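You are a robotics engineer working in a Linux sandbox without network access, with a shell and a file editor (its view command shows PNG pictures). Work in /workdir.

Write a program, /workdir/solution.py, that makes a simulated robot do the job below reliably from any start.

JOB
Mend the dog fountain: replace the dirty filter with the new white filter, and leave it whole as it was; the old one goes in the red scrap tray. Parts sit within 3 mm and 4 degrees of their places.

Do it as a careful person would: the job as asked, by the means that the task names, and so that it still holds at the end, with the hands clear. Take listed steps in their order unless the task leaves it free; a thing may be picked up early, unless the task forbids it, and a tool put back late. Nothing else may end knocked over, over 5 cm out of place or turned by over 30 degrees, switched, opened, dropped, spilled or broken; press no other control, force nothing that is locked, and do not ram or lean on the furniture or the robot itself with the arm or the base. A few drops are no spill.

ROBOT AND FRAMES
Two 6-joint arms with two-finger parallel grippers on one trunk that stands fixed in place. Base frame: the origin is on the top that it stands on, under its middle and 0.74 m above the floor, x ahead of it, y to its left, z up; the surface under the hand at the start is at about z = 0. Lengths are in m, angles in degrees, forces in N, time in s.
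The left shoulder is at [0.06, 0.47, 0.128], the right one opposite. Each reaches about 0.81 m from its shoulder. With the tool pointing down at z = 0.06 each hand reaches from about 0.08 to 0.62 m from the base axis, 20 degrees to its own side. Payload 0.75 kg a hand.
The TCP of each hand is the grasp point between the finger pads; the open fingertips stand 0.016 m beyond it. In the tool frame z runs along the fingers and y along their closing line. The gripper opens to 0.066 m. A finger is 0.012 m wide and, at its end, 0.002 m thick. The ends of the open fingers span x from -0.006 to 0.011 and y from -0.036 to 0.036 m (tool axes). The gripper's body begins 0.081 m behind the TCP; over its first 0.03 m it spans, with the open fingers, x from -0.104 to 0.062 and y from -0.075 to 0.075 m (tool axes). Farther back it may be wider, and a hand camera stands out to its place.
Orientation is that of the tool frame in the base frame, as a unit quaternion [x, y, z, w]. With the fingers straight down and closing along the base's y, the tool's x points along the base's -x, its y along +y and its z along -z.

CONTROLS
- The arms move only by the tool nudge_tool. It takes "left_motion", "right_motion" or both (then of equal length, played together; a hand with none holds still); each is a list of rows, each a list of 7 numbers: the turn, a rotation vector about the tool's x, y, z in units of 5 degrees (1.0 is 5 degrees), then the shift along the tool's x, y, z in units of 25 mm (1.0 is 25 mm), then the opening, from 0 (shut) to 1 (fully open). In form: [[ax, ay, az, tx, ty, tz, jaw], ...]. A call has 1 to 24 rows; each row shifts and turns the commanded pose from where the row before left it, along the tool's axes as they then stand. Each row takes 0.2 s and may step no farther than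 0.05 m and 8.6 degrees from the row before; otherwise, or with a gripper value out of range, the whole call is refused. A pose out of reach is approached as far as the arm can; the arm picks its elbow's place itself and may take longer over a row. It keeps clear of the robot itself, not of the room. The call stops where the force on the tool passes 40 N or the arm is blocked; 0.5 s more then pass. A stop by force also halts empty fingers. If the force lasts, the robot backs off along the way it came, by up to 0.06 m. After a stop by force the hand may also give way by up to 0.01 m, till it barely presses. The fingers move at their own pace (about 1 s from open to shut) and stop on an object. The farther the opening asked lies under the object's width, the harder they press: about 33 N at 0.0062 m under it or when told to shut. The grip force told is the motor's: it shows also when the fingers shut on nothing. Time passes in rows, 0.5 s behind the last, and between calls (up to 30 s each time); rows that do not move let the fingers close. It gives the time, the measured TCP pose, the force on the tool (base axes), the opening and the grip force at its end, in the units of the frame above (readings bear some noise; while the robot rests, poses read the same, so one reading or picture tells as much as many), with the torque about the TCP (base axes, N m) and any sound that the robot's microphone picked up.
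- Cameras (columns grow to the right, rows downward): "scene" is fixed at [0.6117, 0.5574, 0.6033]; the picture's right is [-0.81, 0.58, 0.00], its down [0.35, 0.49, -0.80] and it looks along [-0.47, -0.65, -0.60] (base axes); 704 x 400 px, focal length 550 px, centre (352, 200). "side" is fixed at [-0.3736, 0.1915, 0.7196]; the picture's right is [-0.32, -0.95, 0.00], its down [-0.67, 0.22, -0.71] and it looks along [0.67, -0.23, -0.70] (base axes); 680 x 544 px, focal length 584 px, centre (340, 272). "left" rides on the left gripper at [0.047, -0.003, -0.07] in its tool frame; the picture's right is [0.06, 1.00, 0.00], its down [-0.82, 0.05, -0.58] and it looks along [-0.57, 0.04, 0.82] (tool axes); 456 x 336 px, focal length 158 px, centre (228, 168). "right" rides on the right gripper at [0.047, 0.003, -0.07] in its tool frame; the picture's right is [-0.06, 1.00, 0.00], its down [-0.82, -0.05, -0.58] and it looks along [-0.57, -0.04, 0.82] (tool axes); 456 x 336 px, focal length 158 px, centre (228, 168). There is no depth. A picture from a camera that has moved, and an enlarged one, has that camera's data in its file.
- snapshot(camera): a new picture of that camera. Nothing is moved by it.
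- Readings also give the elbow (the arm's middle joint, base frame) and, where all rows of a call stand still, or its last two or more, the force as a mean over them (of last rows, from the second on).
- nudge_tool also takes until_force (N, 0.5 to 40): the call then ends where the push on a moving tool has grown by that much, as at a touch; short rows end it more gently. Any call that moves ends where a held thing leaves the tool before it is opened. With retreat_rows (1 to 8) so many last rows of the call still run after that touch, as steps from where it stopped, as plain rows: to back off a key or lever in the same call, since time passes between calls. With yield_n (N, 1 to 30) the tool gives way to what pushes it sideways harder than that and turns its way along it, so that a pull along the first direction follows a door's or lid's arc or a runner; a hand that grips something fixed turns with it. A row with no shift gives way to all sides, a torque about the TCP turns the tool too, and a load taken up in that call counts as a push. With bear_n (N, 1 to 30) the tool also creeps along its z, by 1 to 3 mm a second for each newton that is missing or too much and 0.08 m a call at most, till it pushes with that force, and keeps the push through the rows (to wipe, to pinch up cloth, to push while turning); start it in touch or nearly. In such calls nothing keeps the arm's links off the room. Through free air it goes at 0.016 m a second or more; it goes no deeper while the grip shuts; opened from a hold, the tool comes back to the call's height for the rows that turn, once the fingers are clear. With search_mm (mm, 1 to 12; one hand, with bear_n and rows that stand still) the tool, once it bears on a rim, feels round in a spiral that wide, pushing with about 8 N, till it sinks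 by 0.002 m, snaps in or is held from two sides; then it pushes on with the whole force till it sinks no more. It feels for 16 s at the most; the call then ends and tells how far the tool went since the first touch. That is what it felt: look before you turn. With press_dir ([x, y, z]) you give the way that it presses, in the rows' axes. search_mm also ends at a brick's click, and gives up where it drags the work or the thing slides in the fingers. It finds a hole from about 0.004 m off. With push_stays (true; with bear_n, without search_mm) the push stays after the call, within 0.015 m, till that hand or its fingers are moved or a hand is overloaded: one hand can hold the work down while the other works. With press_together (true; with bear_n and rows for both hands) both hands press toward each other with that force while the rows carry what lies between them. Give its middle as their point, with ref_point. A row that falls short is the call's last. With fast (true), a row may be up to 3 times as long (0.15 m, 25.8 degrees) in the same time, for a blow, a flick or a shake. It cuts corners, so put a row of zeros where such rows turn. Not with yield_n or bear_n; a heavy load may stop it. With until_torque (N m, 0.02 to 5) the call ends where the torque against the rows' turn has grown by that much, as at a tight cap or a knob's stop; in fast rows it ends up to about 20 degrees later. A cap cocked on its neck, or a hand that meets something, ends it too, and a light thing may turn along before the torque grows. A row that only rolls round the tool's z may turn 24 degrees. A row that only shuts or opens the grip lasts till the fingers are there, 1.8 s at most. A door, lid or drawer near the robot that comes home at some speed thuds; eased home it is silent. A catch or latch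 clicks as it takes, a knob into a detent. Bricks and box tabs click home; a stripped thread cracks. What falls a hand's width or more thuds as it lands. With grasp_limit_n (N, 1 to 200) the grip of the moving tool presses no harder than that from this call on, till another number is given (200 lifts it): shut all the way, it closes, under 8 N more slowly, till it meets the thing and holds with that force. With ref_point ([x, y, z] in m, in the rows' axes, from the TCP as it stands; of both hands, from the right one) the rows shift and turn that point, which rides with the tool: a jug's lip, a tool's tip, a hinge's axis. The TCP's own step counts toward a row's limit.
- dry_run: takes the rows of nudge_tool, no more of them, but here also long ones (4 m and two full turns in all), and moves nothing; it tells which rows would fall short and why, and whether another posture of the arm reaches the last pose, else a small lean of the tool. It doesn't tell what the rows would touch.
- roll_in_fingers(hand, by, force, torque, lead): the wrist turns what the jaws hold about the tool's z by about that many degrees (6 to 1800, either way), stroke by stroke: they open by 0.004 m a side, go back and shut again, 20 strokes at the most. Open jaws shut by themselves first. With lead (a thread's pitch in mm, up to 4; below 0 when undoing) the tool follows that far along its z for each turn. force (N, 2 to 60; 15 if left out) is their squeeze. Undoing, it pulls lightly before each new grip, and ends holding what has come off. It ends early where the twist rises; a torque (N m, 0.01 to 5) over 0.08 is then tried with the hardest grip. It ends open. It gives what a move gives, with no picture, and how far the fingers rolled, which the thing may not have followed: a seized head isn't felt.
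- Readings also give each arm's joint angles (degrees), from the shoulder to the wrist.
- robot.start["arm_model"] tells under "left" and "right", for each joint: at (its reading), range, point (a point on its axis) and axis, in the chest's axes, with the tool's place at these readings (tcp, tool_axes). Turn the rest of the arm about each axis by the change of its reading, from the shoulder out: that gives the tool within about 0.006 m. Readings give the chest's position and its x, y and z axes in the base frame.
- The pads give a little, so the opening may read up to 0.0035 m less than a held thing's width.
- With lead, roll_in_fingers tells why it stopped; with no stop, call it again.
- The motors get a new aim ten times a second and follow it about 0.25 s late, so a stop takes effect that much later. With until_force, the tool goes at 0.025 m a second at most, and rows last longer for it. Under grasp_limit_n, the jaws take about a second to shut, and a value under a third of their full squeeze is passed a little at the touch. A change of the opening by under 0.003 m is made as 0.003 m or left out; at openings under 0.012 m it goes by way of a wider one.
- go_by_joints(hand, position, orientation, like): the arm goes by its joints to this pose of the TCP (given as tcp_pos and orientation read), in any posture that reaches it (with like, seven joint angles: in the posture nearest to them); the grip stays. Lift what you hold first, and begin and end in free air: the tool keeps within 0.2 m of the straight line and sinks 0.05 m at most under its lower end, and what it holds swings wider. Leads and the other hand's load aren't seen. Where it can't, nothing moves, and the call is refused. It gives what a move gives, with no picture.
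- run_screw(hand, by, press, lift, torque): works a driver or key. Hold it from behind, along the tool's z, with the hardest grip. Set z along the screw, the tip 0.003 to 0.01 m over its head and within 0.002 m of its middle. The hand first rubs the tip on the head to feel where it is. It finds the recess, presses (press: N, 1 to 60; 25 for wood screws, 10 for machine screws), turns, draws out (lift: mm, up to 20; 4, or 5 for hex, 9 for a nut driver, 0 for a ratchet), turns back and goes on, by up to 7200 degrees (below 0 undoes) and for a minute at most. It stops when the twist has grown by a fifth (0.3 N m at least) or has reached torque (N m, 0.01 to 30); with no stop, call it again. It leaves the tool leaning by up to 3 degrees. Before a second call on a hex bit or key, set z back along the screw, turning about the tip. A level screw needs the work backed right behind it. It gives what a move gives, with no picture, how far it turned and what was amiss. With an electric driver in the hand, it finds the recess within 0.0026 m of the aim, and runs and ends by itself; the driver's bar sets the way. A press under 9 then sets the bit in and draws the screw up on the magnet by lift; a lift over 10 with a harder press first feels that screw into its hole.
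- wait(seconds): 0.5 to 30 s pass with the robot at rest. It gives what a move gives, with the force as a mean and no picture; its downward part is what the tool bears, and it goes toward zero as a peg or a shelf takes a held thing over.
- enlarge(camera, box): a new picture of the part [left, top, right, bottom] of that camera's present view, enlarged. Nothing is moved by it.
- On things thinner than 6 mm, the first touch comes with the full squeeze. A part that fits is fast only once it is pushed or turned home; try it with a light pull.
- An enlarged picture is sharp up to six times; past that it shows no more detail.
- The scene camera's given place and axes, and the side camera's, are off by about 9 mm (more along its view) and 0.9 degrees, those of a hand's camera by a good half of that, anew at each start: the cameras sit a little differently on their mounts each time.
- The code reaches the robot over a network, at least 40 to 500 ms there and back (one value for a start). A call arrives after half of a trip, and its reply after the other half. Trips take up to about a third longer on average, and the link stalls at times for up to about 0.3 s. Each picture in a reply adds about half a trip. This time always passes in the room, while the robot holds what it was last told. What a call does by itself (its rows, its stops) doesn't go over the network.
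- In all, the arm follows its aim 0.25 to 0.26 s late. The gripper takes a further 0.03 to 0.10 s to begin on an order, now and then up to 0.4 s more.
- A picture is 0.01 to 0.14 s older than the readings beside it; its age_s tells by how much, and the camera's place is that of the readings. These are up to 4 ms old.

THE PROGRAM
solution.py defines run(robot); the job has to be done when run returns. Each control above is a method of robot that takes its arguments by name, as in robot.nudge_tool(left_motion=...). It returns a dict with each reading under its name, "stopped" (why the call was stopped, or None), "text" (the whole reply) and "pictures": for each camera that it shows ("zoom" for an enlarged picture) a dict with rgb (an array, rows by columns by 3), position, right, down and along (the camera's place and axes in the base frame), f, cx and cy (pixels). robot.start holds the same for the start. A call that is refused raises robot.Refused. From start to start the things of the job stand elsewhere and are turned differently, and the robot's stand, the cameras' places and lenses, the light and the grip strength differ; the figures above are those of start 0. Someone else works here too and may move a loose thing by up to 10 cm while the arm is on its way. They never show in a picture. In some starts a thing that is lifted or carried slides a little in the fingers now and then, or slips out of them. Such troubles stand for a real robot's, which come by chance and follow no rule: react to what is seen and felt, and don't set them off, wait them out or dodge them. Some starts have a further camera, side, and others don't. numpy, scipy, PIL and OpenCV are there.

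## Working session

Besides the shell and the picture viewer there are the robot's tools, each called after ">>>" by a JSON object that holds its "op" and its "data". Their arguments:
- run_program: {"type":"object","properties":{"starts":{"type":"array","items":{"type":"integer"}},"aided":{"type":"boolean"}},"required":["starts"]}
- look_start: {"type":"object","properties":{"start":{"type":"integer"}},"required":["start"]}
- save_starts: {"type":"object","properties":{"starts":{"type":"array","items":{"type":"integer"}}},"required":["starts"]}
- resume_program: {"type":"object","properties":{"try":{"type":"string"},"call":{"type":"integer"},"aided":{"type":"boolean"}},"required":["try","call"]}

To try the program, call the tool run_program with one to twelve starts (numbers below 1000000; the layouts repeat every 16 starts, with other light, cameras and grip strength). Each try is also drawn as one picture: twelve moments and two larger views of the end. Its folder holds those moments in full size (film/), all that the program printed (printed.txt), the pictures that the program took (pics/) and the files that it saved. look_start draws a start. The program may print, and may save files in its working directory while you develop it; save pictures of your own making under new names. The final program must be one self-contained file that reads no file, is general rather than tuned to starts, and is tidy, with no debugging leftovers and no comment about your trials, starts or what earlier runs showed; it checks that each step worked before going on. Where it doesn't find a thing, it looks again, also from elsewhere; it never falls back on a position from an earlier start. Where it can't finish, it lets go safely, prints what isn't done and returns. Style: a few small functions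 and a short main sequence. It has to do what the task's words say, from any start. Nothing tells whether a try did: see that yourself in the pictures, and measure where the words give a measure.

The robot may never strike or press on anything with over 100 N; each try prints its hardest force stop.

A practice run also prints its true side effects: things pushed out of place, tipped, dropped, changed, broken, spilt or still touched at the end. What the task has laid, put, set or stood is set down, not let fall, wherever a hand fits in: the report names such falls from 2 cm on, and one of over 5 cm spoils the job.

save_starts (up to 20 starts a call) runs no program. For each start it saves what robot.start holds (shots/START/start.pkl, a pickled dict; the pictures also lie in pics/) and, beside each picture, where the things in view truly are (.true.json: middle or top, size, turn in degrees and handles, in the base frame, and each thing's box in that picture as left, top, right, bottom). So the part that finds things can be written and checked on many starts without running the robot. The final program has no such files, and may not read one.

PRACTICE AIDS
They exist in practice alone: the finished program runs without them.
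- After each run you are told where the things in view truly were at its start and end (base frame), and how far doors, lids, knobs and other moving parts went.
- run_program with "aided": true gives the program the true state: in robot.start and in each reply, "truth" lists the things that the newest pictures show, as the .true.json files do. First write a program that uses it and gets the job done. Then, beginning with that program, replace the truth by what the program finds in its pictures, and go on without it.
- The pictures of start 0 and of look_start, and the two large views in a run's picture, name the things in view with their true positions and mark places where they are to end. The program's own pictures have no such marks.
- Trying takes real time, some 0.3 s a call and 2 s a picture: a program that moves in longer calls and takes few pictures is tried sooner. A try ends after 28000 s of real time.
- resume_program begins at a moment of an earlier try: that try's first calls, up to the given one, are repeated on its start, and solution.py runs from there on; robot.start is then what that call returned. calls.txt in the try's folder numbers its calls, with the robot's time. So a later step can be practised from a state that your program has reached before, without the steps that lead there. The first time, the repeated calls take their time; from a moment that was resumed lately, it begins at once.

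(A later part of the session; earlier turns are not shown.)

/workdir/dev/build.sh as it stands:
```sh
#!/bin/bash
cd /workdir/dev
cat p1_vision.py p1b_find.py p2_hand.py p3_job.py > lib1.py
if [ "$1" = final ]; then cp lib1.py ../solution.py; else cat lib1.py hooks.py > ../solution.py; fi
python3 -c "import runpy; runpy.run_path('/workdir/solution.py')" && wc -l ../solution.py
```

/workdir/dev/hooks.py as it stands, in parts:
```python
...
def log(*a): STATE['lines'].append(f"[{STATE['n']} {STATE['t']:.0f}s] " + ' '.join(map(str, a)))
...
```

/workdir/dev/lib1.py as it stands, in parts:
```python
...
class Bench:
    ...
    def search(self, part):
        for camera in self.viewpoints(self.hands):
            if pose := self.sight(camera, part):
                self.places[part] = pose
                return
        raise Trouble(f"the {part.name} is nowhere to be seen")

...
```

```bash
cd /workdir; grep -v '    \. ' runs/046_start37/log.txt | awk -F'[][ ]' '$2>=96 && $2<=246' | cut -c1-190
```

```text
[96 139s]       fit#23 bowl [196.1 -77.8   0.8] ax[-0.2  0.1] s0.87 moved [ 0.1 -1.1  1.6] -true [ 1.9 11.3  0.8] tilt 0
[98 139s]       fit#24 bowl [195.9 -77.6   0.8] ax[-0.2  0.1] s0.87 moved [-0.2  0.2 -0. ] -true [ 1.7 11.4  0.8] tilt 0
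[98 139s] < survey ([195.  -77.2   0.7] ax[0. 0.] s0.87, array([-0.4, -3.7,  1.1]), array([ 4.8, -1.3, -0. ]))
[98 139s] > pick_up  left white filter
[100 143s]       fit#25 white filter [142.1 163.   11.1] ax[0.3 0.4] s0.98 moved [-4.6  3.9  9.6] -true [-4.8  8.   3.1] tilt 0
[103 147s]       fit#26 white filter [142.1 163.   11.1] ax[0.3 0.4] s0.00 moved [0. 0. 0.] -true [-11.8 -30.    3.1] tilt 0
[103 147s] TROUBLE the white filter is no longer where it was
[103 147s] bowl=[194, -89, 39]/0 white=[154, 193, 18]/0 dish=[337, -278, 13]/0 spout=[337, -278, 34]/0 bell=[389, -127, 13]/0 tray=[19, 170, 13]/0 dirty=[6, 162, 14]/0
[104 151s] > survey  left bowl
[106 153s]       fit#27 bowl [195.2 -77.    0.9] ax[ 0. -0.] s0.88 moved [0.2 0.2 0.2] -true [ 1.2 12.   0.9] tilt 0
[108 153s]       fit#28 bowl [195.5 -76.8   1. ] ax[ 0.  -0.1] s0.86 moved [0.4 0.1 0.1] -true [ 1.5 12.1  1. ] tilt 0
[108 153s] < survey ([195.6 -77.1   1. ] ax[0. 0.] s0.86, array([-0.5, -3.7,  1. ]), array([ 4.8, -1.4, -0. ]))
[108 153s] > pick_up  left white filter
[110 157s]       fit#29 white filter [142.1 163.   11.1] ax[0.3 0.4] s0.00 moved [0. 0. 0.] -true [-11.8 -30.    3.1] tilt 0
[110 157s] > sight  left white filter
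[112 157s]       fit#30 white filter [148.1 201.1  11.1] ax[0.3 0.5] s0.96 moved [-1.9  2.1  6.1] -true [-5.8  8.2  3.1] tilt 0
[112 157s] < sight [148.1 201.1  11.1] ax[0.3 0.5] s0.96
[114 160s]       fit#31 white filter [147.7 200.6  11.1] ax[0.4 0.5] s0.96 moved [-0.4 -0.5 -0. ] -true [-6.2  7.7  3.1] tilt 0
[116 163s]       fit#32 white filter [153.4 202.9   9.5] ax[-0.3  0.5] s0.97 moved [ 5.7  2.3 -1.6] -true [-0.6 10.   1.5] tilt 0
[118 165s]       fit#33 white filter [154.7 202.9   9.2] ax[-0.8  0.2] s1.00 moved [ 1.2  0.  -0.3] -true [0.5 9.9 1.2] tilt 0
[123 173s]       fit#34 white filter [152.5 205.5  38. ] ax[-0.2 -1. ] s0.90 moved [ 0.1 -0.2 -0.5] -true [-0.6 10.3  1. ] tilt 1
[123 173s] < pick_up ([ 4.4  0.2 20.1] ax[-9.   0.1] s0.00, 0.0524, 9)
[123 173s] > put_on_peg left bowl [195.6 -77.1   1. ] ax[0. 0.] s0.86 0.078
[123 173s] > carry left [195.6 -77.1   1. ] 0.10402942241872393
[126 178s]       fit#35 white filter [199.1 -77.5 110.8] ax[-0.  -0.4] s0.92 moved [-0.1  0.5  0.4] -true [ 2.1 12.4  1.8] tilt 1
[126 178s] < carry ([ 4.8  0.2 19.7] ax[-9.6  0. ] s0.00, 0.0524)
[128 179s]       fit#36 white filter [197.3 -80.6 104.2] ax[-0.2 -0.2] s0.92 moved [ 0.  -0.  -0.1] -true [ 3.3 11.4  3.2] tilt 1
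[128 179s]       fit#37 bowl [196.2 -79.5   1.9] ax[0.2 0.2] s0.91 moved [ 0.6 -2.4  0.9] -true [2.3 9.6 1.9] tilt 0
[128 179s] > glide left [196.2 -79.5  93.9] 0.005
[130 182s] < glide (array([-0.8,  0.9, -5.4]), [3.6, -11.4, 0.3], '[193, -90, 96]/1 dish=')
[131 182s]       fit#38 white filter [195.3 -78.6  88.8] ax[-0.  -0.6] s0.80 moved [-0.1  0.   0.2] -true [ 3.3 11.3  2.8] tilt 1
[131 182s]       fit#39 bowl [196.1 -79.1   1.7] ax[0.3 0.7] s0.95 moved [-0.   0.4 -0.2] -true [ 2.3 10.4  1.7] tilt 0
[131 182s] > glide left [196.1 -79.1  82.7] 0.0025
[135 186s] < glide (array([-1. ,  0.5, -3.1]), [2.9, -10.0, 1.4], '[192, -90, 87]/1 dish=')
[135 186s] > glide left [196.1 -79.1  71.7] 0.0025 7.4
[141 192s] < glide (array([0.4, 0.1, 5.8]), [1.9, -3.0, 8.1], '[194, -90, 85]/1 dish=')
[141 192s] > glide left [196.1 -79.1  36.7] 0.004 7.4
[141 192s] < glide (array([ 0.4,  0.1, 40.8]), [1.9, -3.0, 8.1], '[194, -90, 85]/1 dish=')
[143 194s]       fit#40 white filter [195.9 -75.8  87.3] ax[ 0.1 -0.9] s0.80 moved [-0.   0.1 -0. ] -true [ 2.9 12.   2.3] tilt 1
[145 196s]       fit#41 white filter [196.  -78.5 106.8] ax[-0.  -0.2] s0.92 moved [ 0.1 -0.  -0.2] -true [ 3.  11.5  2.8] tilt 1
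[145 196s]       fit#42 bowl [195.9 -79.    1.1] ax[0.3 0.4] s0.93 moved [-0.2  0.  -0.6] -true [ 2.1 10.3  1.1] tilt 0
[145 196s] > glide left [194.5 -78.5  93.1] 0.005
[147 199s] < glide (array([ 2.1, -1.5,  1.9]), [3.3, -10.8, 0.5], '[193, -92, 103]/1 dish')
[148 199s]       fit#43 white filter [196.5 -80.   95.1] ax[-0.1  0.1] s0.91 moved [-0.1  0.   0.1] -true [ 3.5 12.   3.1] tilt 1
[148 199s]       fit#44 bowl [196.4 -79.    1.4] ax[0.2 0.4] s0.93 moved [0.5 0.  0.3] -true [ 2.5 10.3  1.4] tilt 0
[148 199s] > glide left [195.  -78.5  82.4] 0.0025
[155 206s] < glide (array([-0.5,  0.7, -3.9]), [3.6, -10.6, 0.7], '[191, -90, 86]/1 dish=')
[155 206s] > glide left [195.  -78.5  71.4] 0.0025 6.7
[160 210s] < glide (array([ 1.1, -0.1,  5.9]), [3.1, -3.5, 7.4], '[193, -90, 85]/1 dish=')
[160 210s] > glide left [195.  -78.5  36.4] 0.004 6.7
[160 210s] < glide (array([ 1.1, -0.1, 40.9]), [3.1, -3.5, 7.4], '[193, -90, 85]/1 dish=')
[162 212s]       fit#45 white filter [194.3 -76.8  89.5] ax[-0.3  0.2] s0.86 moved [-0.   0.   0.1] -true [ 2.2 12.3  1.5] tilt 1
[164 214s]       fit#46 white filter [193.1 -79.5 114.6] ax[0.1 0.7] s0.92 moved [ 0.  -0.1 -0.2] -true [ 2.1 11.6  2.6] tilt 1
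[164 214s]       fit#47 bowl [195.5 -79.    1.1] ax[0.2 0.2] s0.94 moved [-1.  -0.  -0.3] -true [ 1.6 10.1  1.1] tilt 0
[164 214s] > glide left [194.6 -80.2  93.1] 0.005
[168 219s] < glide (array([-0.8,  0.1,  0.8]), [2.2, -6.6, 1.2], '[191, -92, 101]/1 dish')
[169 219s]       fit#48 white filter [193.7 -80.1  94. ] ax[0.  0.6] s0.94 moved [-0.  0.  0.] -true [ 2.7 12.   3. ] tilt 1
[169 219s]       fit#49 bowl [196.  -79.    1.3] ax[0.2 0.6] s0.84 moved [ 0.5 -0.   0.2] -true [ 2.1 10.4  1.3] tilt 0
[169 219s] > glide left [195.1 -80.2  82.3] 0.0025
[175 225s] < glide (array([ 0.9,  0.1, -1.1]), [1.6, -5.0, 1.7], '[193, -92, 89]/1 dish=')
[175 225s] > glide left [195.1 -80.2  71.3] 0.0025 7.7
[178 228s] < glide (array([1.6, 1.1, 6.5]), [0.5, -4.3, 8.7], '[194, -91, 85]/2 dish=')
[178 228s] > glide left [195.1 -80.2  36.3] 0.004 7.7
[178 228s] < glide (array([ 1.6,  1.1, 41.5]), [0.5, -4.3, 8.7], '[194, -91, 85]/2 dish=')
[180 230s]       fit#50 white filter [195.8 -76.8  90.9] ax[0.3 0.3] s0.91 moved [-0.   0.1  0.1] -true [ 2.9 12.3  1.9] tilt 1
[182 232s]       fit#51 white filter [196.9 -79.  111. ] ax[0.  0.4] s0.91 moved [ 0.  -0.1 -0.1] -true [ 2.9 12.1  2. ] tilt 1
[182 232s]       fit#52 bowl [195.8 -79.    1. ] ax[0.3 0.3] s0.90 moved [-0.1 -0.  -0.3] -true [ 2.  10.2  1. ] tilt 0
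[182 232s] > glide left [196.7 -80.2  93. ] 0.005
[185 236s] < glide (array([0.1, 0.5, 1.8]), [1.7, -6.3, 0.5], '[194, -91, 102]/1 dish')
[186 236s]       fit#53 white filter [196.7 -79.7  94.8] ax[-0.1  0.4] s0.97 moved [-0.  0. -0.] -true [ 2.7 11.3  2.8] tilt 1
[186 236s]       fit#54 bowl [196.2 -79.    1.2] ax[0.2 0.4] s0.92 moved [ 0.4 -0.   0.2] -true [ 2.3 10.3  1.2] tilt 0
[186 236s] > glide left [197.1 -80.2  82.2] 0.0025
[193 243s] < glide (array([-0.1, -1.6,  0.4]), [1.1, -2.5, 1.3], '[194, -94, 90]/1 dish=')
[195 244s]       fit#55 white filter [195.6 -77.8  89.1] ax[-0.1 -0.2] s0.86 moved [-0.   0.1  0.2] -true [ 2.5 12.1  2.1] tilt 0
[197 246s]       fit#56 white filter [196.1 -80.7 112.3] ax[-0.   0.4] s0.88 moved [ 0.  -0.1 -0.2] -true [ 3.1 11.4  2.3] tilt 1
[197 246s]       fit#57 bowl [195.7 -79.    1.2] ax[0.2 0.2] s0.90 moved [-0.5  0.  -0.1] -true [ 1.8 10.1  1.2] tilt 0
[197 246s] > glide left [197.1 -78.5  93.2] 0.005
[199 249s] < glide (array([-1.2, -0.1, -0.4]), [2.9, -9.9, 0.7], '[193, -90, 100]/0 dish')
[200 249s]       fit#58 white filter [195.9 -78.6  92.9] ax[ 0.1 -0.2] s0.91 moved [-0.   0.1  0.1] -true [ 2.9 11.4  2.9] tilt 0
[200 249s]       fit#59 bowl [196.1 -79.3   1.3] ax[0.3 0.8] s0.95 moved [ 0.4 -0.3  0.1] -true [ 2.3 10.3  1.3] tilt 0
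[200 249s] > glide left [197.5 -78.8  82.3] 0.0025
[206 255s] < glide (array([ 1.8,  1.7, -2. ]), [3.4, -7.9, 0.6], '[196, -89, 88]/1 dish=')
[208 257s]       fit#60 white filter [197.7 -73.5  91.3] ax[ 0.1 -1. ] s0.86 moved [-0.  -0.   0.1] -true [ 2.8 11.3  1.3] tilt 1
[210 259s]       fit#61 white filter [199.  -78.7 112.7] ax[0.  0.4] s0.90 moved [ 0.  -0.  -0.1] -true [ 3.  11.4  2.7] tilt 1
[210 259s]       fit#62 bowl [195.6 -79.1   0.8] ax[0.2 0.3] s0.92 moved [-0.5  0.2 -0.5] -true [ 1.7 10.1  0.8] tilt 0
[210 259s] > glide left [195.6 -77.6  92.8] 0.005
[215 265s] < glide (array([-1.3, -0.5, -1.8]), [2.4, -9.1, 0.6], '[191, -90, 99]/1 dish=')
[216 265s]       fit#63 white filter [194.3 -78.1  90.9] ax[-0.1  1. ] s0.96 moved [ 0. -0. -0.] -true [ 3.3 12.   1.9] tilt 1
[216 265s]       fit#64 bowl [196.2 -78.8   1.1] ax[0.3 0.7] s0.93 moved [0.6 0.3 0.4] -true [ 2.4 10.7  1.1] tilt 0
[216 265s] > glide left [196.2 -77.3  82.1] 0.0025
[219 268s] < glide (array([-0.2,  0.8,  0.2]), [1.8, -9.2, 0.6], '[193, -88, 90]/1 dish=')
[219 268s] > glide left [196.2 -77.3  71.1] 0.0025 6.6
[226 275s] < glide (array([ 0.6, -0.4,  0.6]), [1.2, -5.3, 1.0], '[194, -89, 79]/2 dish=')
[226 275s] > glide left [196.2 -77.3  36.1] 0.004 6.6
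[236 285s] < glide (array([ 0.4, -0.9,  6.1]), [2.8, -4.0, 11.1], '[193, -90, 50]/1 dish=')
[236 285s] > let_go  left
[239 289s] < let_go bowl=[194, -89, 39]/0 white=[193, -90, 50]/0 dish=[337, -278, 13]/0 spout=[337, -278, 34]/0 bell=[389, -127, 13]/0 tray=[19, 170, 13]/0 dirty=[6, 162, 14]/0
[240 289s]       fit#65 white filter [195.2 -77.6  42.3] ax[0.2 0.2] s0.97 moved [-1.   1.2  1.2] -true [ 2.3 12.4  2.3] tilt 0
[242 296s] > survey  right bowl
[244 300s]       fit#66 bowl [187.9 -88.6  -0.5] ax[-0.1  0.1] s0.97 moved [ -7.7 -11.5  -1.5] -true [-6.1  0.5 -0.5] tilt 0
[246 300s]       fit#67 bowl [188.  -88.8  -1. ] ax[-0.1  0.2] s0.95 moved [ 0.  -0.2 -0.5] -true [-6.1  0.4 -1. ] tilt 0
[246 300s] < survey ([187.6 -88.1  -1. ] ax[0. 0.] s0.95, array([ 2.4,  0.5, -2.8]), array([-2.9,  0.4, -0. ]))
[246 300s] > pick_up  right dish
```

```bash
cd /workdir; cat > dev/stat.py <<'E'
import sys,glob,re
for r in sys.argv[1:]:
  for d in sorted(glob.glob(f'runs/{r}_start*')):
    try: L=open(d+'/log.txt').read().splitlines()
    except: continue
    out=[];tr=[]
    for l in L:
        if '> put_on_peg' in l: out.append(0)
        if '> glide' in l and l.rstrip().endswith(' 0.005') and out: out[-1]+=1
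        if 'TROUBLE' in l: tr.append(l.split('TROUBLE the ')[-1][:32])
    fz=max([abs(float(m.group(1))) for l in L if (m:=re.search(r'\] \[[-\d.]+, [-\d.]+, ([-\d.]+)\] ',l))] or [0])
    print(d[5:],L[-1].split(']')[0][1:],'peg tries',out,'push',sum('> push_down' in l for l in L),'fz',fz,tr[:6])
E
python3 dev/stat.py 025 046
```

```text
025_start22 280 300s peg tries [1, 1, 1] push 2 fz 16.6 []
025_start23 269 276s peg tries [1, 1, 1] push 2 fz 17.4 []
025_start25 291 352s peg tries [2, 1, 1] push 2 fz 17.8 []
025_start26 387 318s peg tries [] push 0 fz 20.9 ['dish slipped out of the fingers', 'bowl is nowhere to be seen', 'bowl is nowhere to be seen', 'bowl is nowhere to be seen', 'bowl is nowhere to be seen', 'bowl is nowhere to be seen']
025_start27 97 91s peg tries [] push 0 fz 3.2 ['right hand does not get to its p', 'right hand does not get to its p', 'right hand does not get to its p', 'right hand does not get to its p', 'right hand does not get to its p', 'right hand does not get to its p']
025_start28 263 256s peg tries [1, 1, 1] push 2 fz 17.3 []
025_start29 294 327s peg tries [1, 1, 2] push 2 fz 16.2 []
025_start30 274 364s peg tries [1, 1, 1] push 2 fz 17.5 []
025_start31 271 280s peg tries [1, 1, 1] push 2 fz 18.7 []
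025_start32 292 360s peg tries [1, 1, 1] push 2 fz 17.2 ['dish slipped out of the fingers']
046_start26 266 281s peg tries [1, 1, 1] push 2 fz 19.0 []
046_start27 253 292s peg tries [1, 1, 1] push 2 fz 16.0 []
046_start33 266 415s peg tries [1, 1, 1] push 2 fz 17.0 []
046_start34 731 993s peg tries [1, 0, 1, 1, 1, 1, 0, 1] push 15 fz 14.3 ['dish slipped out of the fingers', 'dish has not snapped in', 'dish has not snapped in', 'dish has not snapped in', 'dish has not snapped in', 'dish slipped out of the fingers']
046_start35 123 162s peg tries [] push 0 fz 4.4 ['fingers did not get hold of the ', 'fingers did not get hold of the ', 'fingers did not get hold of the ', 'fingers did not get hold of the ', 'fingers did not get hold of the ', 'fingers did not get hold of the ']
046_start36 259 301s peg tries [1, 1, 1] push 2 fz 17.9 ['bell is no longer where it was']
046_start37 402 474s peg tries [6, 1, 3] push 2 fz 18.0 ['white filter is no longer where ']
046_start38 245 352s peg tries [1, 1, 1] push 2 fz 16.4 []
046_start39 276 292s peg tries [1, 1, 1] push 2 fz 18.1 ['white filter is no longer where ']
046_start40 276 317s peg tries [1, 1, 3] push 2 fz 20.1 []
```

```bash
cd /workdir; dev/build.sh
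```

```text
988 ../solution.py
```

>>> {"op": "run_program", "data": {"starts": [34,35,41,42,43,44,45,46,47,48], "aided": true}}

```text
start 34: the program ran to its end; ended at 362 s after 266 calls; force stops 0; side effects: none; picture: runs/051_start34/film.png
truly, at the start (base frame, m): dog fountain bowl middle [0.273, -0.113, 0.039], turned -61.0 degrees; white filter middle [0.334, -0.356, 0.017], turned -50.0 degrees; fountain drinking dish middle [0.273, -0.113, 0.075], turned -61.0 degrees; fountain spout middle [0.273, -0.113, 0.095], turned -61.0 degrees; fountain bell middle [0.273, -0.113, 0.13], turned -61.0 degrees; scrap tray top [0.479, -0.222, 0.004], turned -49.0 degrees; filter board middle [0.378, -0.315, 0.004], turned -45.0 degrees; red scrap tray middle [0.479, -0.222, 0.013], turned -49.0 degrees
truly, at the end (base frame, m): dog fountain bowl middle [0.272, -0.113, 0.039], turned -61.0 degrees; white filter middle [0.274, -0.113, 0.05], turned -14.0 degrees; fountain drinking dish middle [0.273, -0.113, 0.075], turned -59.0 degrees; fountain spout middle [0.272, -0.113, 0.095], turned -57.0 degrees; fountain bell middle [0.272, -0.113, 0.13], turned -51.0 degrees; dirty filter middle [0.48, -0.223, 0.014], turned -84.0 degrees; scrap tray top [0.479, -0.222, 0.004], turned -49.0 degrees; filter board middle [0.378, -0.315, 0.004], turned -45.0 degrees
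sounds: ['pop', 'pop', 'snap', 'snap']

start 35: the program ran to its end; ended at 346 s after 287 calls; force stops 0; side effects: none; picture: runs/051_start35/film.png
truly, at the start (base frame, m): dog fountain bowl middle [0.218, -0.053, 0.039], turned 64.0 degrees; white filter middle [0.137, 0.161, 0.018], turned 113.0 degrees; fountain drinking dish middle [0.218, -0.053, 0.075], turned 64.0 degrees; fountain spout middle [0.218, -0.053, 0.095], turned 64.0 degrees; fountain bell middle [0.218, -0.053, 0.13], turned 64.0 degrees; scrap tray top [0.013, 0.205, 0.004], turned 84.0 degrees; filter board middle [0.156, 0.194, 0.004], turned 96.0 degrees; red scrap tray middle [0.013, 0.205, 0.013], turned 84.0 degrees
truly, at the end (base frame, m): dog fountain bowl middle [0.217, -0.053, 0.039], turned 64.0 degrees; white filter middle [0.217, -0.055, 0.05], turned 115.0 degrees; fountain drinking dish middle [0.217, -0.054, 0.075], turned 67.0 degrees; fountain spout middle [0.217, -0.053, 0.095], turned 66.0 degrees; fountain bell middle [0.217, -0.053, 0.13], turned 63.0 degrees; dirty filter middle [0.01, 0.2, 0.014], turned 39.0 degrees; scrap tray top [0.013, 0.205, 0.004], turned 84.0 degrees; orange t-shirt middle [0.38, -0.561, 0.011], its own corners (two of the hem, then the upper outer ends) [[0.26, -0.585, 0.013], [0.262, -0.52, 0.009], [0.348, -0.491, 0.009], [0.347, -0.634, 0.011]], the middle of its top edge [0.255, -0.564, 0.008], 27% lying open
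sounds: ['pop', 'pop', 'snap', 'snap']

start 41: the program ran to its end; ended at 307 s after 268 calls; force stops 0; side effects: none; picture: runs/051_start41/film.png
truly, at the start (base frame, m): dog fountain bowl middle [0.213, -0.129, 0.039], turned 61.0 degrees; white filter middle [0.19, 0.147, 0.018], turned -82.0 degrees; fountain drinking dish middle [0.213, -0.129, 0.075], turned 61.0 degrees; fountain spout middle [0.213, -0.129, 0.095], turned 61.0 degrees; fountain bell middle [0.213, -0.129, 0.13], turned 61.0 degrees; scrap tray top [0.014, 0.206, 0.004], turned 84.0 degrees; filter board middle [0.153, 0.171, 0.004], turned 88.0 degrees; orange t-shirt middle [0.38, -0.561, 0.011], its own corners (two of the hem, then the upper outer ends) [[0.26, -0.585, 0.013], [0.262, -0.52, 0.009], [0.348, -0.491, 0.009], [0.347, -0.634, 0.011]], the middle of its top edge [0.255, -0.564, 0.008], 27% lying open; red scrap tray middle [0.014, 0.206, 0.013], turned 84.0 degrees
truly, at the end (base frame, m): dog fountain bowl middle [0.213, -0.13, 0.039], turned 61.0 degrees; white filter middle [0.212, -0.131, 0.05], turned -88.0 degrees; fountain drinking dish middle [0.212, -0.129, 0.075], turned 66.0 degrees; fountain spout middle [0.213, -0.13, 0.095], turned 66.0 degrees; fountain bell middle [0.213, -0.13, 0.13], turned 55.0 degrees; dirty filter middle [0.002, 0.198, 0.014], turned 31.0 degrees; scrap tray top [0.014, 0.206, 0.004], turned 84.0 degrees; orange t-shirt middle [0.38, -0.561, 0.011], its own corners (two of the hem, then the upper outer ends) [[0.26, -0.585, 0.013], [0.262, -0.52, 0.009], [0.348, -0.491, 0.009], [0.347, -0.634, 0.011]], the middle of its top edge [0.255, -0.564, 0.008], 27% lying open
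truly, parts that move: mailer tuck flap turns from 90 (shut) to 0 (open) degrees: -0 at the start, -0 to -0 on the way, -0 at the end
sounds: ['pop', 'pop', 'snap', 'snap']

start 42: the program ran to its end; ended at 395 s after 276 calls; force stops 0; side effects: none; picture: runs/051_start42/film.png
truly, at the start (base frame, m): dog fountain bowl middle [0.184, -0.079, 0.039], turned 77.0 degrees; white filter middle [0.222, 0.131, 0.015], turned -171.0 degrees; fountain drinking dish middle [0.184, -0.079, 0.075], turned 77.0 degrees; fountain spout middle [0.184, -0.079, 0.095], turned 77.0 degrees; fountain bell middle [0.184, -0.079, 0.13], turned 77.0 degrees; scrap tray top [0.014, 0.206, 0.004], turned 85.0 degrees; filter board middle [0.155, 0.19, 0.004], turned 90.0 degrees; red scrap tray middle [0.014, 0.206, 0.013], turned 85.0 degrees; orange t-shirt middle [0.38, -0.561, 0.011], its own corners (two of the hem, then the upper outer ends) [[0.26, -0.585, 0.013], [0.262, -0.52, 0.009], [0.348, -0.491, 0.009], [0.347, -0.634, 0.011]], the middle of its top edge [0.255, -0.564, 0.008], 27% lying open
truly, at the end (base frame, m): dog fountain bowl middle [0.184, -0.08, 0.039], turned 77.0 degrees; white filter middle [0.185, -0.081, 0.05], turned 179.0 degrees; fountain drinking dish middle [0.184, -0.08, 0.075], turned 70.0 degrees; fountain spout middle [0.184, -0.08, 0.095], turned 71.0 degrees; fountain bell middle [0.184, -0.08, 0.13], turned 79.0 degrees; scrap tray top [0.014, 0.206, 0.004], turned 85.0 degrees; orange t-shirt middle [0.38, -0.561, 0.011], its own corners (two of the hem, then the upper outer ends) [[0.26, -0.585, 0.013], [0.262, -0.52, 0.009], [0.348, -0.491, 0.009], [0.347, -0.634, 0.011]], the middle of its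 top edge [0.255, -0.564, 0.008], 27% lying open
sounds: ['pop', 'pop', 'snap', 'snap']

start 43: the program ran to its end; ended at 363 s after 278 calls; force stops 0; side effects: none; picture: runs/051_start43/film.png
truly, at the start (base frame, m): dog fountain bowl middle [0.14, -0.114, 0.039], turned -61.0 degrees; white filter middle [0.239, -0.261, 0.017], turned -147.0 degrees; fountain drinking dish middle [0.14, -0.114, 0.075], turned -61.0 degrees; fountain spout middle [0.14, -0.114, 0.095], turned -61.0 degrees; fountain bell middle [0.14, -0.114, 0.13], turned -61.0 degrees; scrap tray top [0.418, -0.129, 0.004], turned -31.0 degrees; filter board middle [0.308, -0.244, 0.004], turned -45.0 degrees; dog fountain leaflet middle [0.276, 0.164, 0.133], turned -45.0 degrees
truly, at the end (base frame, m): dog fountain bowl middle [0.14, -0.114, 0.039], turned -61.0 degrees; white filter middle [0.141, -0.113, 0.05], turned -115.0 degrees; fountain drinking dish middle [0.139, -0.114, 0.075], turned -64.0 degrees; fountain spout middle [0.14, -0.114, 0.095], turned -61.0 degrees; fountain bell middle [0.14, -0.114, 0.13], turned -59.0 degrees; dirty filter middle [0.421, -0.126, 0.014], turned -90.0 degrees; scrap tray top [0.418, -0.129, 0.004], turned -31.0 degrees; dog fountain leaflet middle [0.276, 0.164, 0.133], turned -45.0 degrees; filter board middle [0.308, -0.244, 0.004], turned -45.0 degrees
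sounds: ['pop', 'pop', 'snap', 'snap']

start 44: the program ran to its end; ended at 319 s after 280 calls; force stops 0; side effects: none; picture: runs/051_start44/film.png
truly, at the start (base frame, m): dog fountain bowl middle [0.187, -0.057, 0.039], turned -57.0 degrees; white filter middle [0.37, -0.347, 0.018], turned -12.0 degrees; fountain drinking dish middle [0.187, -0.057, 0.075], turned -57.0 degrees; fountain spout middle [0.187, -0.057, 0.095], turned -57.0 degrees; fountain bell middle [0.187, -0.057, 0.13], turned -57.0 degrees; scrap tray top [0.455, -0.195, 0.004], turned -51.0 degrees; filter board middle [0.371, -0.314, 0.004], turned -46.0 degrees; red scrap tray middle [0.455, -0.195, 0.013], turned -51.0 degrees
truly, at the end (base frame, m): dog fountain bowl middle [0.186, -0.058, 0.039], turned -56.0 degrees; white filter middle [0.186, -0.057, 0.05], turned 41.0 degrees; fountain drinking dish middle [0.186, -0.057, 0.075], turned -57.0 degrees; fountain spout middle [0.186, -0.058, 0.095], turned -59.0 degrees; fountain bell middle [0.186, -0.058, 0.13], turned -62.0 degrees; dirty filter middle [0.455, -0.191, 0.014], turned -95.0 degrees; scrap tray top [0.455, -0.195, 0.004], turned -51.0 degrees; filter board middle [0.371, -0.314, 0.004], turned -46.0 degrees
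sounds: ['pop', 'pop', 'snap', 'snap']

start 45: the program ran to its end; ended at 343 s after 279 calls; force stops 0; side effects: none; picture: runs/051_start45/film.png
truly, at the start (base frame, m): dog fountain bowl middle [0.207, 0.005, 0.039], turned 102.0 degrees; white filter middle [0.147, 0.232, 0.018], turned -8.0 degrees; fountain drinking dish middle [0.207, 0.005, 0.075], turned 102.0 degrees; fountain spout middle [0.207, 0.005, 0.095], turned 102.0 degrees; fountain bell middle [0.207, 0.005, 0.13], turned 102.0 degrees; scrap tray top [0.019, 0.202, 0.004], turned 92.0 degrees; orange t-shirt middle [0.38, -0.561, 0.011], its own corners (two of the hem, then the upper outer ends) [[0.26, -0.585, 0.013], [0.262, -0.52, 0.009], [0.348, -0.491, 0.009], [0.347, -0.634, 0.011]], the middle of its top edge [0.255, -0.564, 0.008], 27% lying open; filter board middle [0.155, 0.19, 0.004], turned 90.0 degrees; red scrap tray middle [0.019, 0.202, 0.013], turned 92.0 degrees
truly, at the end (base frame, m): dog fountain bowl middle [0.207, 0.005, 0.039], turned 102.0 degrees; white filter middle [0.206, 0.004, 0.05], turned -7.0 degrees; fountain drinking dish middle [0.206, 0.005, 0.075], turned 103.0 degrees; fountain spout middle [0.207, 0.005, 0.095], turned 100.0 degrees; fountain bell middle [0.207, 0.005, 0.13], turned 97.0 degrees; dirty filter middle [0.022, 0.2, 0.014], turned 73.0 degrees; scrap tray top [0.019, 0.202, 0.004], turned 92.0 degrees; orange t-shirt middle [0.38, -0.561, 0.011], its own corners (two of the hem, then the upper outer ends) [[0.26, -0.585, 0.013], [0.262, -0.52, 0.009], [0.348, -0.491, 0.009], [0.347, -0.634, 0.011]], the middle of its top edge [0.255, -0.564, 0.008], 27% lying open
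[107 145s] bowl=[207, 6, 39]/0 white=[160, 177, 18]/0 dish=[380, 176, 13]/0 spout=[381, 175, 34]/0 bell=[324, 328, 13]/0 tray=[19, 202, 13]/0 dirty=[22, 200, 14]/0
Trouble: the white filter is no longer where it was.
sounds: ['pop', 'pop', 'snap', 'snap']

start 46: the program ran to its end; ended at 347 s after 360 calls; force stops 0; side effects: none; picture: runs/051_start46/film.png
truly, at the start (base frame, m): dog fountain bowl middle [0.195, 0.017, 0.039], turned 96.0 degrees; white filter middle [0.194, 0.252, 0.017], turned 119.0 degrees; fountain drinking dish middle [0.195, 0.017, 0.075], turned 96.0 degrees; fountain spout middle [0.195, 0.017, 0.095], turned 96.0 degrees; fountain bell middle [0.195, 0.017, 0.13], turned 96.0 degrees; scrap tray top [0.006, 0.148, 0.004], turned 93.0 degrees; orange t-shirt middle [0.38, -0.561, 0.011], its own corners (two of the hem, then the upper outer ends) [[0.26, -0.585, 0.013], [0.262, -0.52, 0.009], [0.348, -0.491, 0.009], [0.347, -0.634, 0.011]], the middle of its top edge [0.255, -0.564, 0.008], 27% lying open; filter board middle [0.155, 0.19, 0.004], turned 90.0 degrees
truly, at the end (base frame, m): dog fountain bowl middle [0.195, 0.017, 0.039], turned 97.0 degrees; white filter middle [0.195, 0.016, 0.05], turned 103.0 degrees; fountain drinking dish middle [0.195, 0.016, 0.075], turned 100.0 degrees; fountain spout middle [0.195, 0.017, 0.095], turned 98.0 degrees; fountain bell middle [0.195, 0.017, 0.13], turned 96.0 degrees; dirty filter middle [-0.001, 0.146, 0.014], turned 69.0 degrees; scrap tray top [0.006, 0.147, 0.004], turned 93.0 degrees; orange t-shirt middle [0.38, -0.561, 0.011], its own corners (two of the hem, then the upper outer ends) [[0.26, -0.585, 0.013], [0.262, -0.52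, 0.009], [0.348, -0.491, 0.009], [0.347, -0.634, 0.011]], the middle of its top edge [0.255, -0.564, 0.008], 27% lying open
sounds: ['pop', 'pop', 'snap', 'snap']

start 47: the program ran to its end; ended at 317 s after 269 calls; force stops 0; side effects: none; picture: runs/051_start47/film.png
truly, at the start (base frame, m): dog fountain bowl middle [0.229, -0.068, 0.039], turned -57.0 degrees; white filter middle [0.365, -0.363, 0.018], turned 134.0 degrees; fountain drinking dish middle [0.229, -0.068, 0.075], turned -57.0 degrees; fountain spout middle [0.229, -0.068, 0.095], turned -57.0 degrees; fountain bell middle [0.229, -0.068, 0.13], turned -57.0 degrees; scrap tray top [0.481, -0.224, 0.004], turned -43.0 degrees; filter board middle [0.367, -0.302, 0.004], turned -42.0 degrees; red scrap tray middle [0.481, -0.224, 0.013], turned -43.0 degrees
truly, at the end (base frame, m): dog fountain bowl middle [0.229, -0.068, 0.039], turned -57.0 degrees; white filter middle [0.23, -0.068, 0.05], turned -176.0 degrees; fountain drinking dish middle [0.23, -0.068, 0.075], turned -53.0 degrees; fountain spout middle [0.229, -0.068, 0.095], turned -55.0 degrees; fountain bell middle [0.229, -0.068, 0.13], turned -64.0 degrees; dirty filter middle [0.482, -0.22, 0.014], turned -101.0 degrees; scrap tray top [0.481, -0.224, 0.004], turned -43.0 degrees; filter board middle [0.367, -0.302, 0.004], turned -42.0 degrees
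[63 75s] STOPPED stopped in row 6 (right hand): the held thing left the tool; the commanded pose is now the measured one
[63 75s] bowl=[229, -68, 39]/0 white=[365, -363, 18]/0 dish=[102, -122, 74]/15 spout=[100, -126, 97]/11 bell=[186, -261, 13]/0 tray=[481, -224, 13]/0
Trouble: the dish slipped out of the fingers.
sounds: ['pop', 'pop', 'snap', 'snap']

start 48: the program ran to its end; ended at 291 s after 276 calls; force stops 0; side effects: none; picture: runs/051_start48/film.png
truly, at the start (base frame, m): dog fountain bowl middle [0.198, -0.1, 0.039], turned 129.0 degrees; white filter middle [0.139, 0.256, 0.016], turned -132.0 degrees; fountain drinking dish middle [0.198, -0.1, 0.075], turned 129.0 degrees; fountain spout middle [0.198, -0.1, 0.095], turned 129.0 degrees; fountain bell middle [0.198, -0.1, 0.13], turned 129.0 degrees; scrap tray top [0.011, 0.194, 0.004], turned 91.0 degrees; filter board middle [0.146, 0.192, 0.004], turned 93.0 degrees; red scrap tray middle [0.011, 0.194, 0.013], turned 91.0 degrees
truly, at the end (base frame, m): dog fountain bowl middle [0.197, -0.101, 0.039], turned 129.0 degrees; white filter middle [0.197, -0.1, 0.05], turned -137.0 degrees; fountain drinking dish middle [0.198, -0.1, 0.075], turned 137.0 degrees; fountain spout middle [0.197, -0.101, 0.095], turned 138.0 degrees; fountain bell middle [0.197, -0.101, 0.13], turned 131.0 degrees; dirty filter middle [0.003, 0.189, 0.014], turned 103.0 degrees; scrap tray top [0.011, 0.194, 0.004], turned 91.0 degrees; orange t-shirt middle [0.38, -0.561, 0.011], its own corners (two of the hem, then the upper outer ends) [[0.26, -0.585, 0.013], [0.262, -0.52, 0.009], [0.348, -0.491, 0.009], [0.347, -0.634, 0.011]], the middle of its top edge [0.255, -0.564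, 0.008], 27% lying open
sounds: ['pop', 'pop', 'snap', 'snap']
```

```bash
cd /workdir; python3 dev/stat.py 051; grep 'let_go bowl' runs/051_start42/log.txt | tail -1; grep -h '< survey' runs/051_start*/log.txt | awk 'NR%5==1' | cut -c1-150;  grep -v '    \. ' runs/051_start46/log.txt | grep -E 'glide|peg' | cut -c1-150 | head -90
```

```text
051_start34 266 362s peg tries [1, 1, 1] push 2 fz 18.0 []
051_start35 287 346s peg tries [1, 1, 1] push 2 fz 18.3 []
051_start41 268 307s peg tries [1, 1, 1] push 2 fz 16.4 []
051_start42 276 395s peg tries [1, 1, 1] push 2 fz 18.9 []
051_start43 278 363s peg tries [1, 1, 2] push 2 fz 17.2 []
051_start44 280 319s peg tries [1, 1, 2] push 2 fz 16.7 []
051_start45 279 343s peg tries [1, 1, 1] push 2 fz 17.8 ['white filter is no longer where ']
051_start46 360 347s peg tries [1, 1, 6] push 2 fz 17.6 []
051_start47 269 317s peg tries [1, 1, 1] push 2 fz 17.3 ['dish slipped out of the fingers']
051_start48 276 291s peg tries [1, 1, 1] push 2 fz 17.2 []
[274 390s] < let_go bowl=[184, -80, 39]/0 white=[185, -81, 50]/0 dish=[184, -80, 75]/0 spout=[184, -80, 95]/0 bell=[184, -80, 130]/0 tray=[14, 206, 13]/0 dirty=[18, 202, 14]/0
[24 25s] < survey ([ 274.3 -113.7   59. ] ax[0. 0.] s1.00, array([-1.9, -0.2,  7.7]), array([ 4.1, -1.1, -0. ]))
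[24 21s] < survey ([225.7 -64.7  61.4] ax[0. 0.] s1.00, array([-9.5,  3.6, 12.1]), array([-0.9, -2.4,  0. ]))
[24 19s] < survey ([ 204.7 -127.2   59.9] ax[0. 0.] s0.95, array([-2. , -0.6,  6.3]), array([-3.4,  1.6,  0. ]))
[33 35s] < survey ([185.7 -80.5  62.3] ax[0. 0.] s1.00, array([ 8.9,  2.5, -4.3]), array([0. , 0.1, 0. ]))
[24 24s] < survey ([ 135.1 -111.1   59.8] ax[0. 0.] s1.00, array([ 4.5, -1.5, -2.5]), array([-0.7,  0.6,  0. ]))
[24 21s] < survey ([193.2 -59.6  57.1] ax[0. 0.] s1.00, array([ 1.4,  1.4, -5.9]), array([ 3.5, -1.9,  0. ]))
[26 23s] < survey ([211.7  12.2  59.3] ax[0. 0.] s0.96, array([ 0.6,  4.3, -0. ]), array([ 1. , -1.2,  0. ]))
[222 273s] < survey ([210.6  10.3  59.6] ax[0. 0.] s1.00, array([ 0.6,  4.3, -0. ]), array([ 1. , -1.4,  0. ]))
[208 215s] < survey ([190.8  10.7  59.9] ax[0. 0.] s1.00, array([-3.3,  1.5,  8.8]), array([-0.3,  2. ,  0. ]))
[211 252s] < survey ([228.3 -62.2  58.9] ax[0. 0.] s1.00, array([ 0.4, -0.2, -2.7]), array([ 2.2,  1.7, -0. ]))
[213 230s] < survey ([ 201.4 -103.6   60.9] ax[0. 0.] s1.00, array([-4.1,  0.7, 13.2]), array([ 2.1, -0.3, -0. ]))
[111 129s] > put_on_peg left bowl [189.6  12.8  -1.8] ax[0. 0.] s0.96 0.078
[116 134s] > glide left [190.2  11.9  90.4] 0.005
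[119 138s] < glide (array([-0.2, -0.5,  1.6]), [1.4, -2.2, 1.0], '[194, 16, 103]/1 dish=')
[120 138s] > glide left [190.2  12.4  79.2] 0.0025
[126 142s] < glide (array([-0.2, -0.3, -0.5]), [-0.3, -0.9, 1.7], '[194, 17, 89]/1 dish=[')
[126 142s] > glide left [190.2  12.4  68.2] 0.0025 7.7
[130 145s] < glide (array([-0.5,  0.2,  0.7]), [0.5, -1.3, 1.8], '[194, 17, 80]/1 dish=[')
[130 145s] > glide left [190.2  12.4  33.2] 0.004 7.7
[139 152s] < glide (array([ 0.4, -0.6,  6.4]), [-0.9, 2.7, 10.3], '[195, 16, 50]/1 dish=[')
[160 174s] > put_on_peg left bowl [190.3  11.8  -1.8] ax[0. 0.] s0.93 0.078
[165 179s] > glide left [190.3  11.8  90.2] 0.005
[169 183s] < glide (array([-0.7, -0.1, -2.7]), [-0.1, -1.6, 0.4], '[194, 17, 102]/1 spout')
[170 183s] > glide left [190.3  11.8  79.2] 0.0025
[174 187s] < glide (array([0.6, 0.2, 0.7]), [-0.8, -0.7, 1.2], '[195, 17, 95]/1 spout=')
[174 187s] > glide left [190.3  11.8  68.2] 0.0025 7.2
[178 190s] < glide (array([0.4, 1.1, 0.7]), [0.4, -0.3, 0.7], '[195, 18, 84]/1 spout=')
[178 190s] > glide left [190.3  11.8  55.2] 0.004 7.2
[182 193s] < glide (array([ 0.7, -1.2,  5. ]), [1.1, -1.4, 12.1], '[195, 16, 75]/0 spout=')
[221 231s] > put_on_peg left dish [190.8  10.7  59.9] ax[0. 0.] s1.00 0.129
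[226 237s] > glide left [190.5  10.7 141.4] 0.005
[228 239s] < glide (array([ 0.5, -0.4,  2. ]), [2.0, -4.6, 1.3], '[195, 16, 157]/1 tray=')
[229 239s] > glide left [190.8  10.8 130.4] 0.0025
[234 243s] < glide (array([-0.1, -0.2,  1.2]), [1.1, -3.7, 0.4], '[195, 16, 146]/1 tray=')
[234 243s] > glide left [190.8  10.8 119.4] 0.0025 6.4
[238 246s] < glide (array([ 0. , -0.3,  5.6]), [1.2, -2.1, 7.7], '[195, 16, 139]/1 tray=')
[238 246s] > glide left [190.8  10.8 110.9] 0.004 6.4
[238 246s] < glide (array([ 0. , -0.3, 14.1]), [1.2, -2.1, 7.7], '[195, 16, 139]/1 tray=')
[242 249s] > glide left [189.3  11.2 141.4] 0.005
[245 252s] < glide (array([ 0. , -0.2,  0.4]), [2.8, -8.1, 1.4], '[194, 17, 156]/1 tray=')
[246 252s] > glide left [189.2  11.1 130.5] 0.0025
[251 256s] < glide (array([-0.2,  0.2,  0.8]), [2.2, -6.3, 0.4], '[193, 17, 145]/1 tray=')
[251 256s] > glide left [189.2  11.1 119.5] 0.0025 6.4
[256 260s] < glide (array([0.7, 0.2, 4.6]), [3.4, -3.7, 6.6], '[194, 17, 138]/1 tray=')
[256 260s] > glide left [189.2  11.1 111. ] 0.004 6.4
[256 260s] < glide (array([ 0.7,  0.2, 13.1]), [3.4, -3.7, 6.6], '[194, 17, 138]/1 tray=')
[260 263s] > glide left [189.9   9.7 141.1] 0.005
[264 267s] < glide (array([-0.8,  0.6,  0.8]), [1.3, -5.0, 1.7], '[194, 16, 156]/0 tray=')
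[265 267s] > glide left [189.5   9.8 130.3] 0.0025
[271 272s] < glide (array([ 0. , -0. , -0.5]), [0.5, -3.4, 1.7], '[194, 15, 144]/1 tray=')
[271 272s] > glide left [189.5   9.8 119.3] 0.0025 7.7
[274 274s] < glide (array([0.7, 0.4, 6.1]), [1.2, -3.9, 8.1], '[194, 16, 139]/1 tray=')
[274 274s] > glide left [189.5   9.8 110.8] 0.004 7.7
[274 274s] < glide (array([ 0.7,  0.4, 14.6]), [1.2, -3.9, 8.1], '[194, 16, 139]/1 tray=')
[278 277s] > glide left [191.3   9.4 141.1] 0.005
[282 281s] < glide (array([ 0.4, -0. ,  1.9]), [0.1, -2.8, 1.4], '[196, 15, 157]/0 tray=')
[283 281s] > glide left [191.5   9.5 130.3] 0.0025
[290 287s] < glide (array([ 0.3,  0.4, -2.2]), [0.9, -1.0, 2.0], '[196, 15, 142]/1 tray=')
[290 287s] > glide left [191.5   9.5 119.3] 0.0025 8.0
[292 288s] < glide (array([0.2, 0.5, 6.9]), [0.1, 0.2, 8.6], '[196, 16, 140]/1 tray=')
[292 288s] > glide left [191.5   9.5 110.8] 0.004 8.0
[292 288s] < glide (array([ 0.2,  0.5, 15.4]), [0.1, 0.2, 8.6], '[196, 16, 140]/1 tray=')
[296 291s] > glide left [192.3  11.  141.3] 0.005
[300 295s] < glide (array([-0.7,  0.1, -3.6]), [0.9, -3.9, 1.8], '[196, 17, 152]/0 tray=')
[301 295s] > glide left [192.   11.1 130.2] 0.0025
[305 299s] < glide (array([0.4, 0.3, 0.2]), [0.9, -3.3, 2.0], '[197, 17, 144]/0 tray=')
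[305 299s] > glide left [192.   11.1 119.2] 0.0025 8.0
[309 302s] < glide (array([0. , 0.1, 5.9]), [-0.1, -1.5, 9.4], '[196, 17, 139]/0 tray=')
[309 302s] > glide left [192.   11.1 110.7] 0.004 8.0
[309 302s] < glide (array([ 0. ,  0.1, 14.4]), [-0.1, -1.5, 9.4], '[196, 17, 139]/0 tray=')
[313 305s] > glide left [190.8  12.  141.3] 0.005
[316 308s] < glide (array([-0.5, -0.6,  2.4]), [2.3, -4.8, 1.0], '[195, 17, 158]/1 tray=')
[317 308s] > glide left [190.5  12.4 130.4] 0.0025
[322 312s] < glide (array([-0.4, -0.1,  0.8]), [0.1, -4.9, 1.3], '[194, 18, 145]/1 tray=')
[322 312s] > glide left [190.5  12.4 119.4] 0.0025 7.3
[328 316s] < glide (array([ 0.4, -0.1,  0.3]), [1.2, -3.2, 1.3], '[195, 18, 134]/1 tray=')
[328 316s] > glide left [190.5  12.4 110.9] 0.004 7.3
[330 318s] < glide (array([ 0.4, -0.6,  6.6]), [1.7, -3.6, 8.6], '[195, 17, 131]/1 tray=')
```

View /workdir/runs/051_start42/film.png

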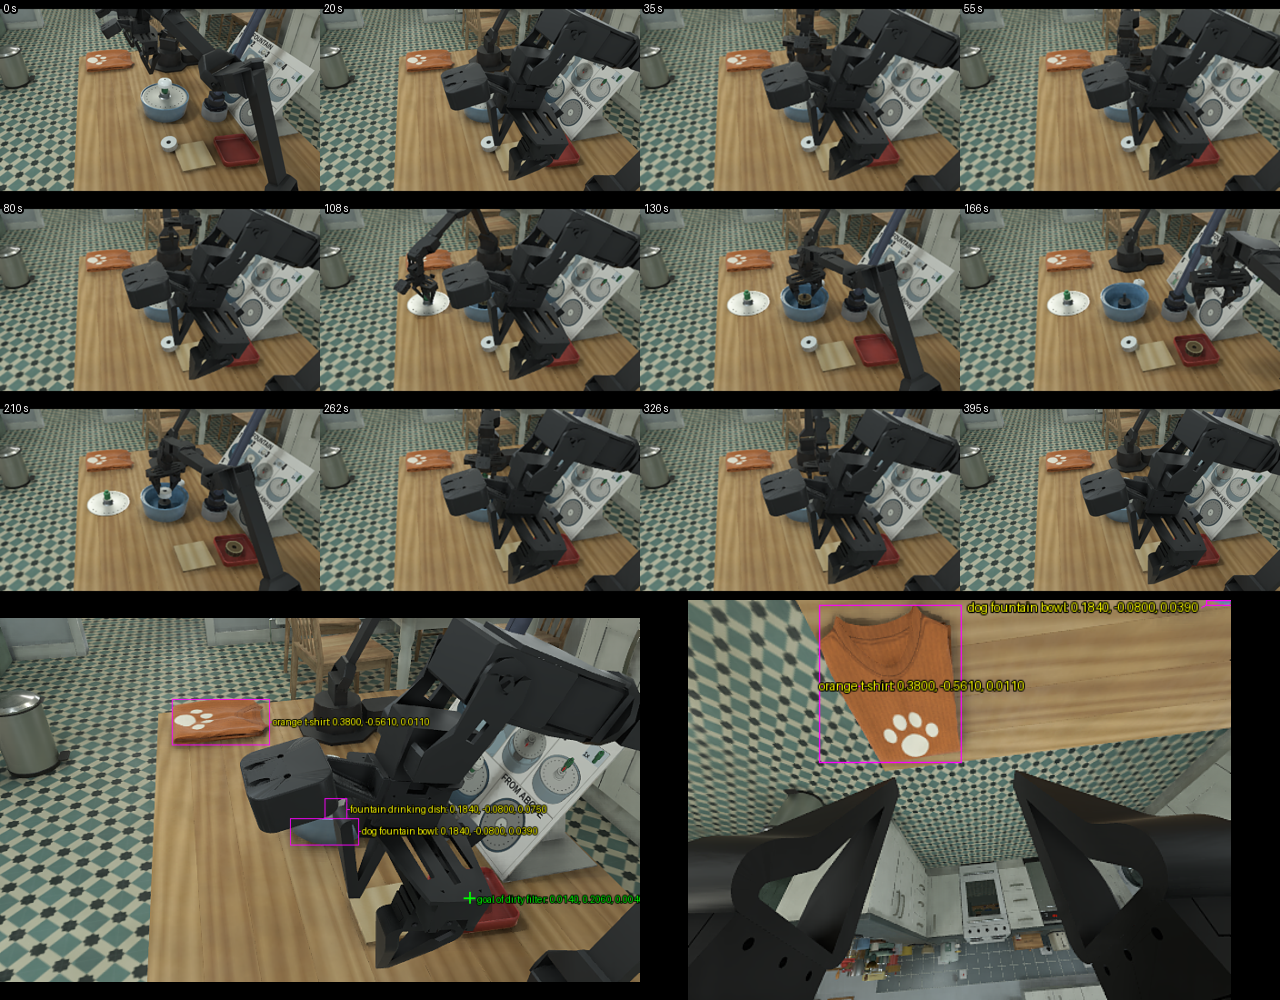

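```bash
cd /workdir; cat > dev/stat2.py <<'E'
import sys,glob,re,collections
C=collections.defaultdict(list)
for r in sys.argv[1:]:
  for d in sorted(glob.glob(f'runs/{r}_start*')):
    try: L=open(d+'/log.txt').read().splitlines()
    except: continue
    held=None; on=False
    for l in L:
        if '> pick_up' in l: held=l.split('pick_up')[1].split(None,1)[1]; on=False
        if '> put_on_peg' in l: on=True; base=l.split()[5]
        if '> let_go' in l or 'TROUBLE' in l: on=False
        m=re.search(r'fit#\d+ ([a-z ]+) \[.* s(\d\.\d\d)',l)
        if on and m: C[held,m.group(1)].append(float(m.group(2)))
import numpy as np
for k,v in C.items(): v=np.array(v); print(k,len(v),'failed',(v==0).sum(),'pct',np.percentile(v,[2,10,50]).round(2))
E
python3 dev/stat2.py 025 046 051; python3 -m pyflakes dev/lib1.py 2>&1 | head; awk 'length>120' dev/lib1.py | cut -c1-60
```

```text
('white filter', 'white filter') 99 failed 3 pct [0.   0.86 0.93]
('white filter', 'bowl') 66 failed 0 pct [0.82 0.86 0.9 ]
('dish', 'dish') 93 failed 0 pct [0.86 0.89 1.  ]
('dish', 'bowl') 62 failed 62 pct [0. 0. 0.]
('bell', 'bell') 114 failed 0 pct [0.74 0.76 0.92]
('bell', 'dish') 76 failed 0 pct [0.86 0.87 1.  ]
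python3.13: No module named pyflakes
PRESS_HOLD = {DISH: 0.0625, BELL: -0.002}   # the dish is pr
        step = np.linalg.solve((rows.T * trust) @ rows + np.
        start = Pose(middle.foot + random.normal(0, 0.6 * re
    slope = sum(k * cv2.Sobel(cv2.GaussianBlur(image, (0, 0)
            self.heard_snap |= any(line.startswith("heard") 
    """Ease the held part down the upright to a point, steer
```

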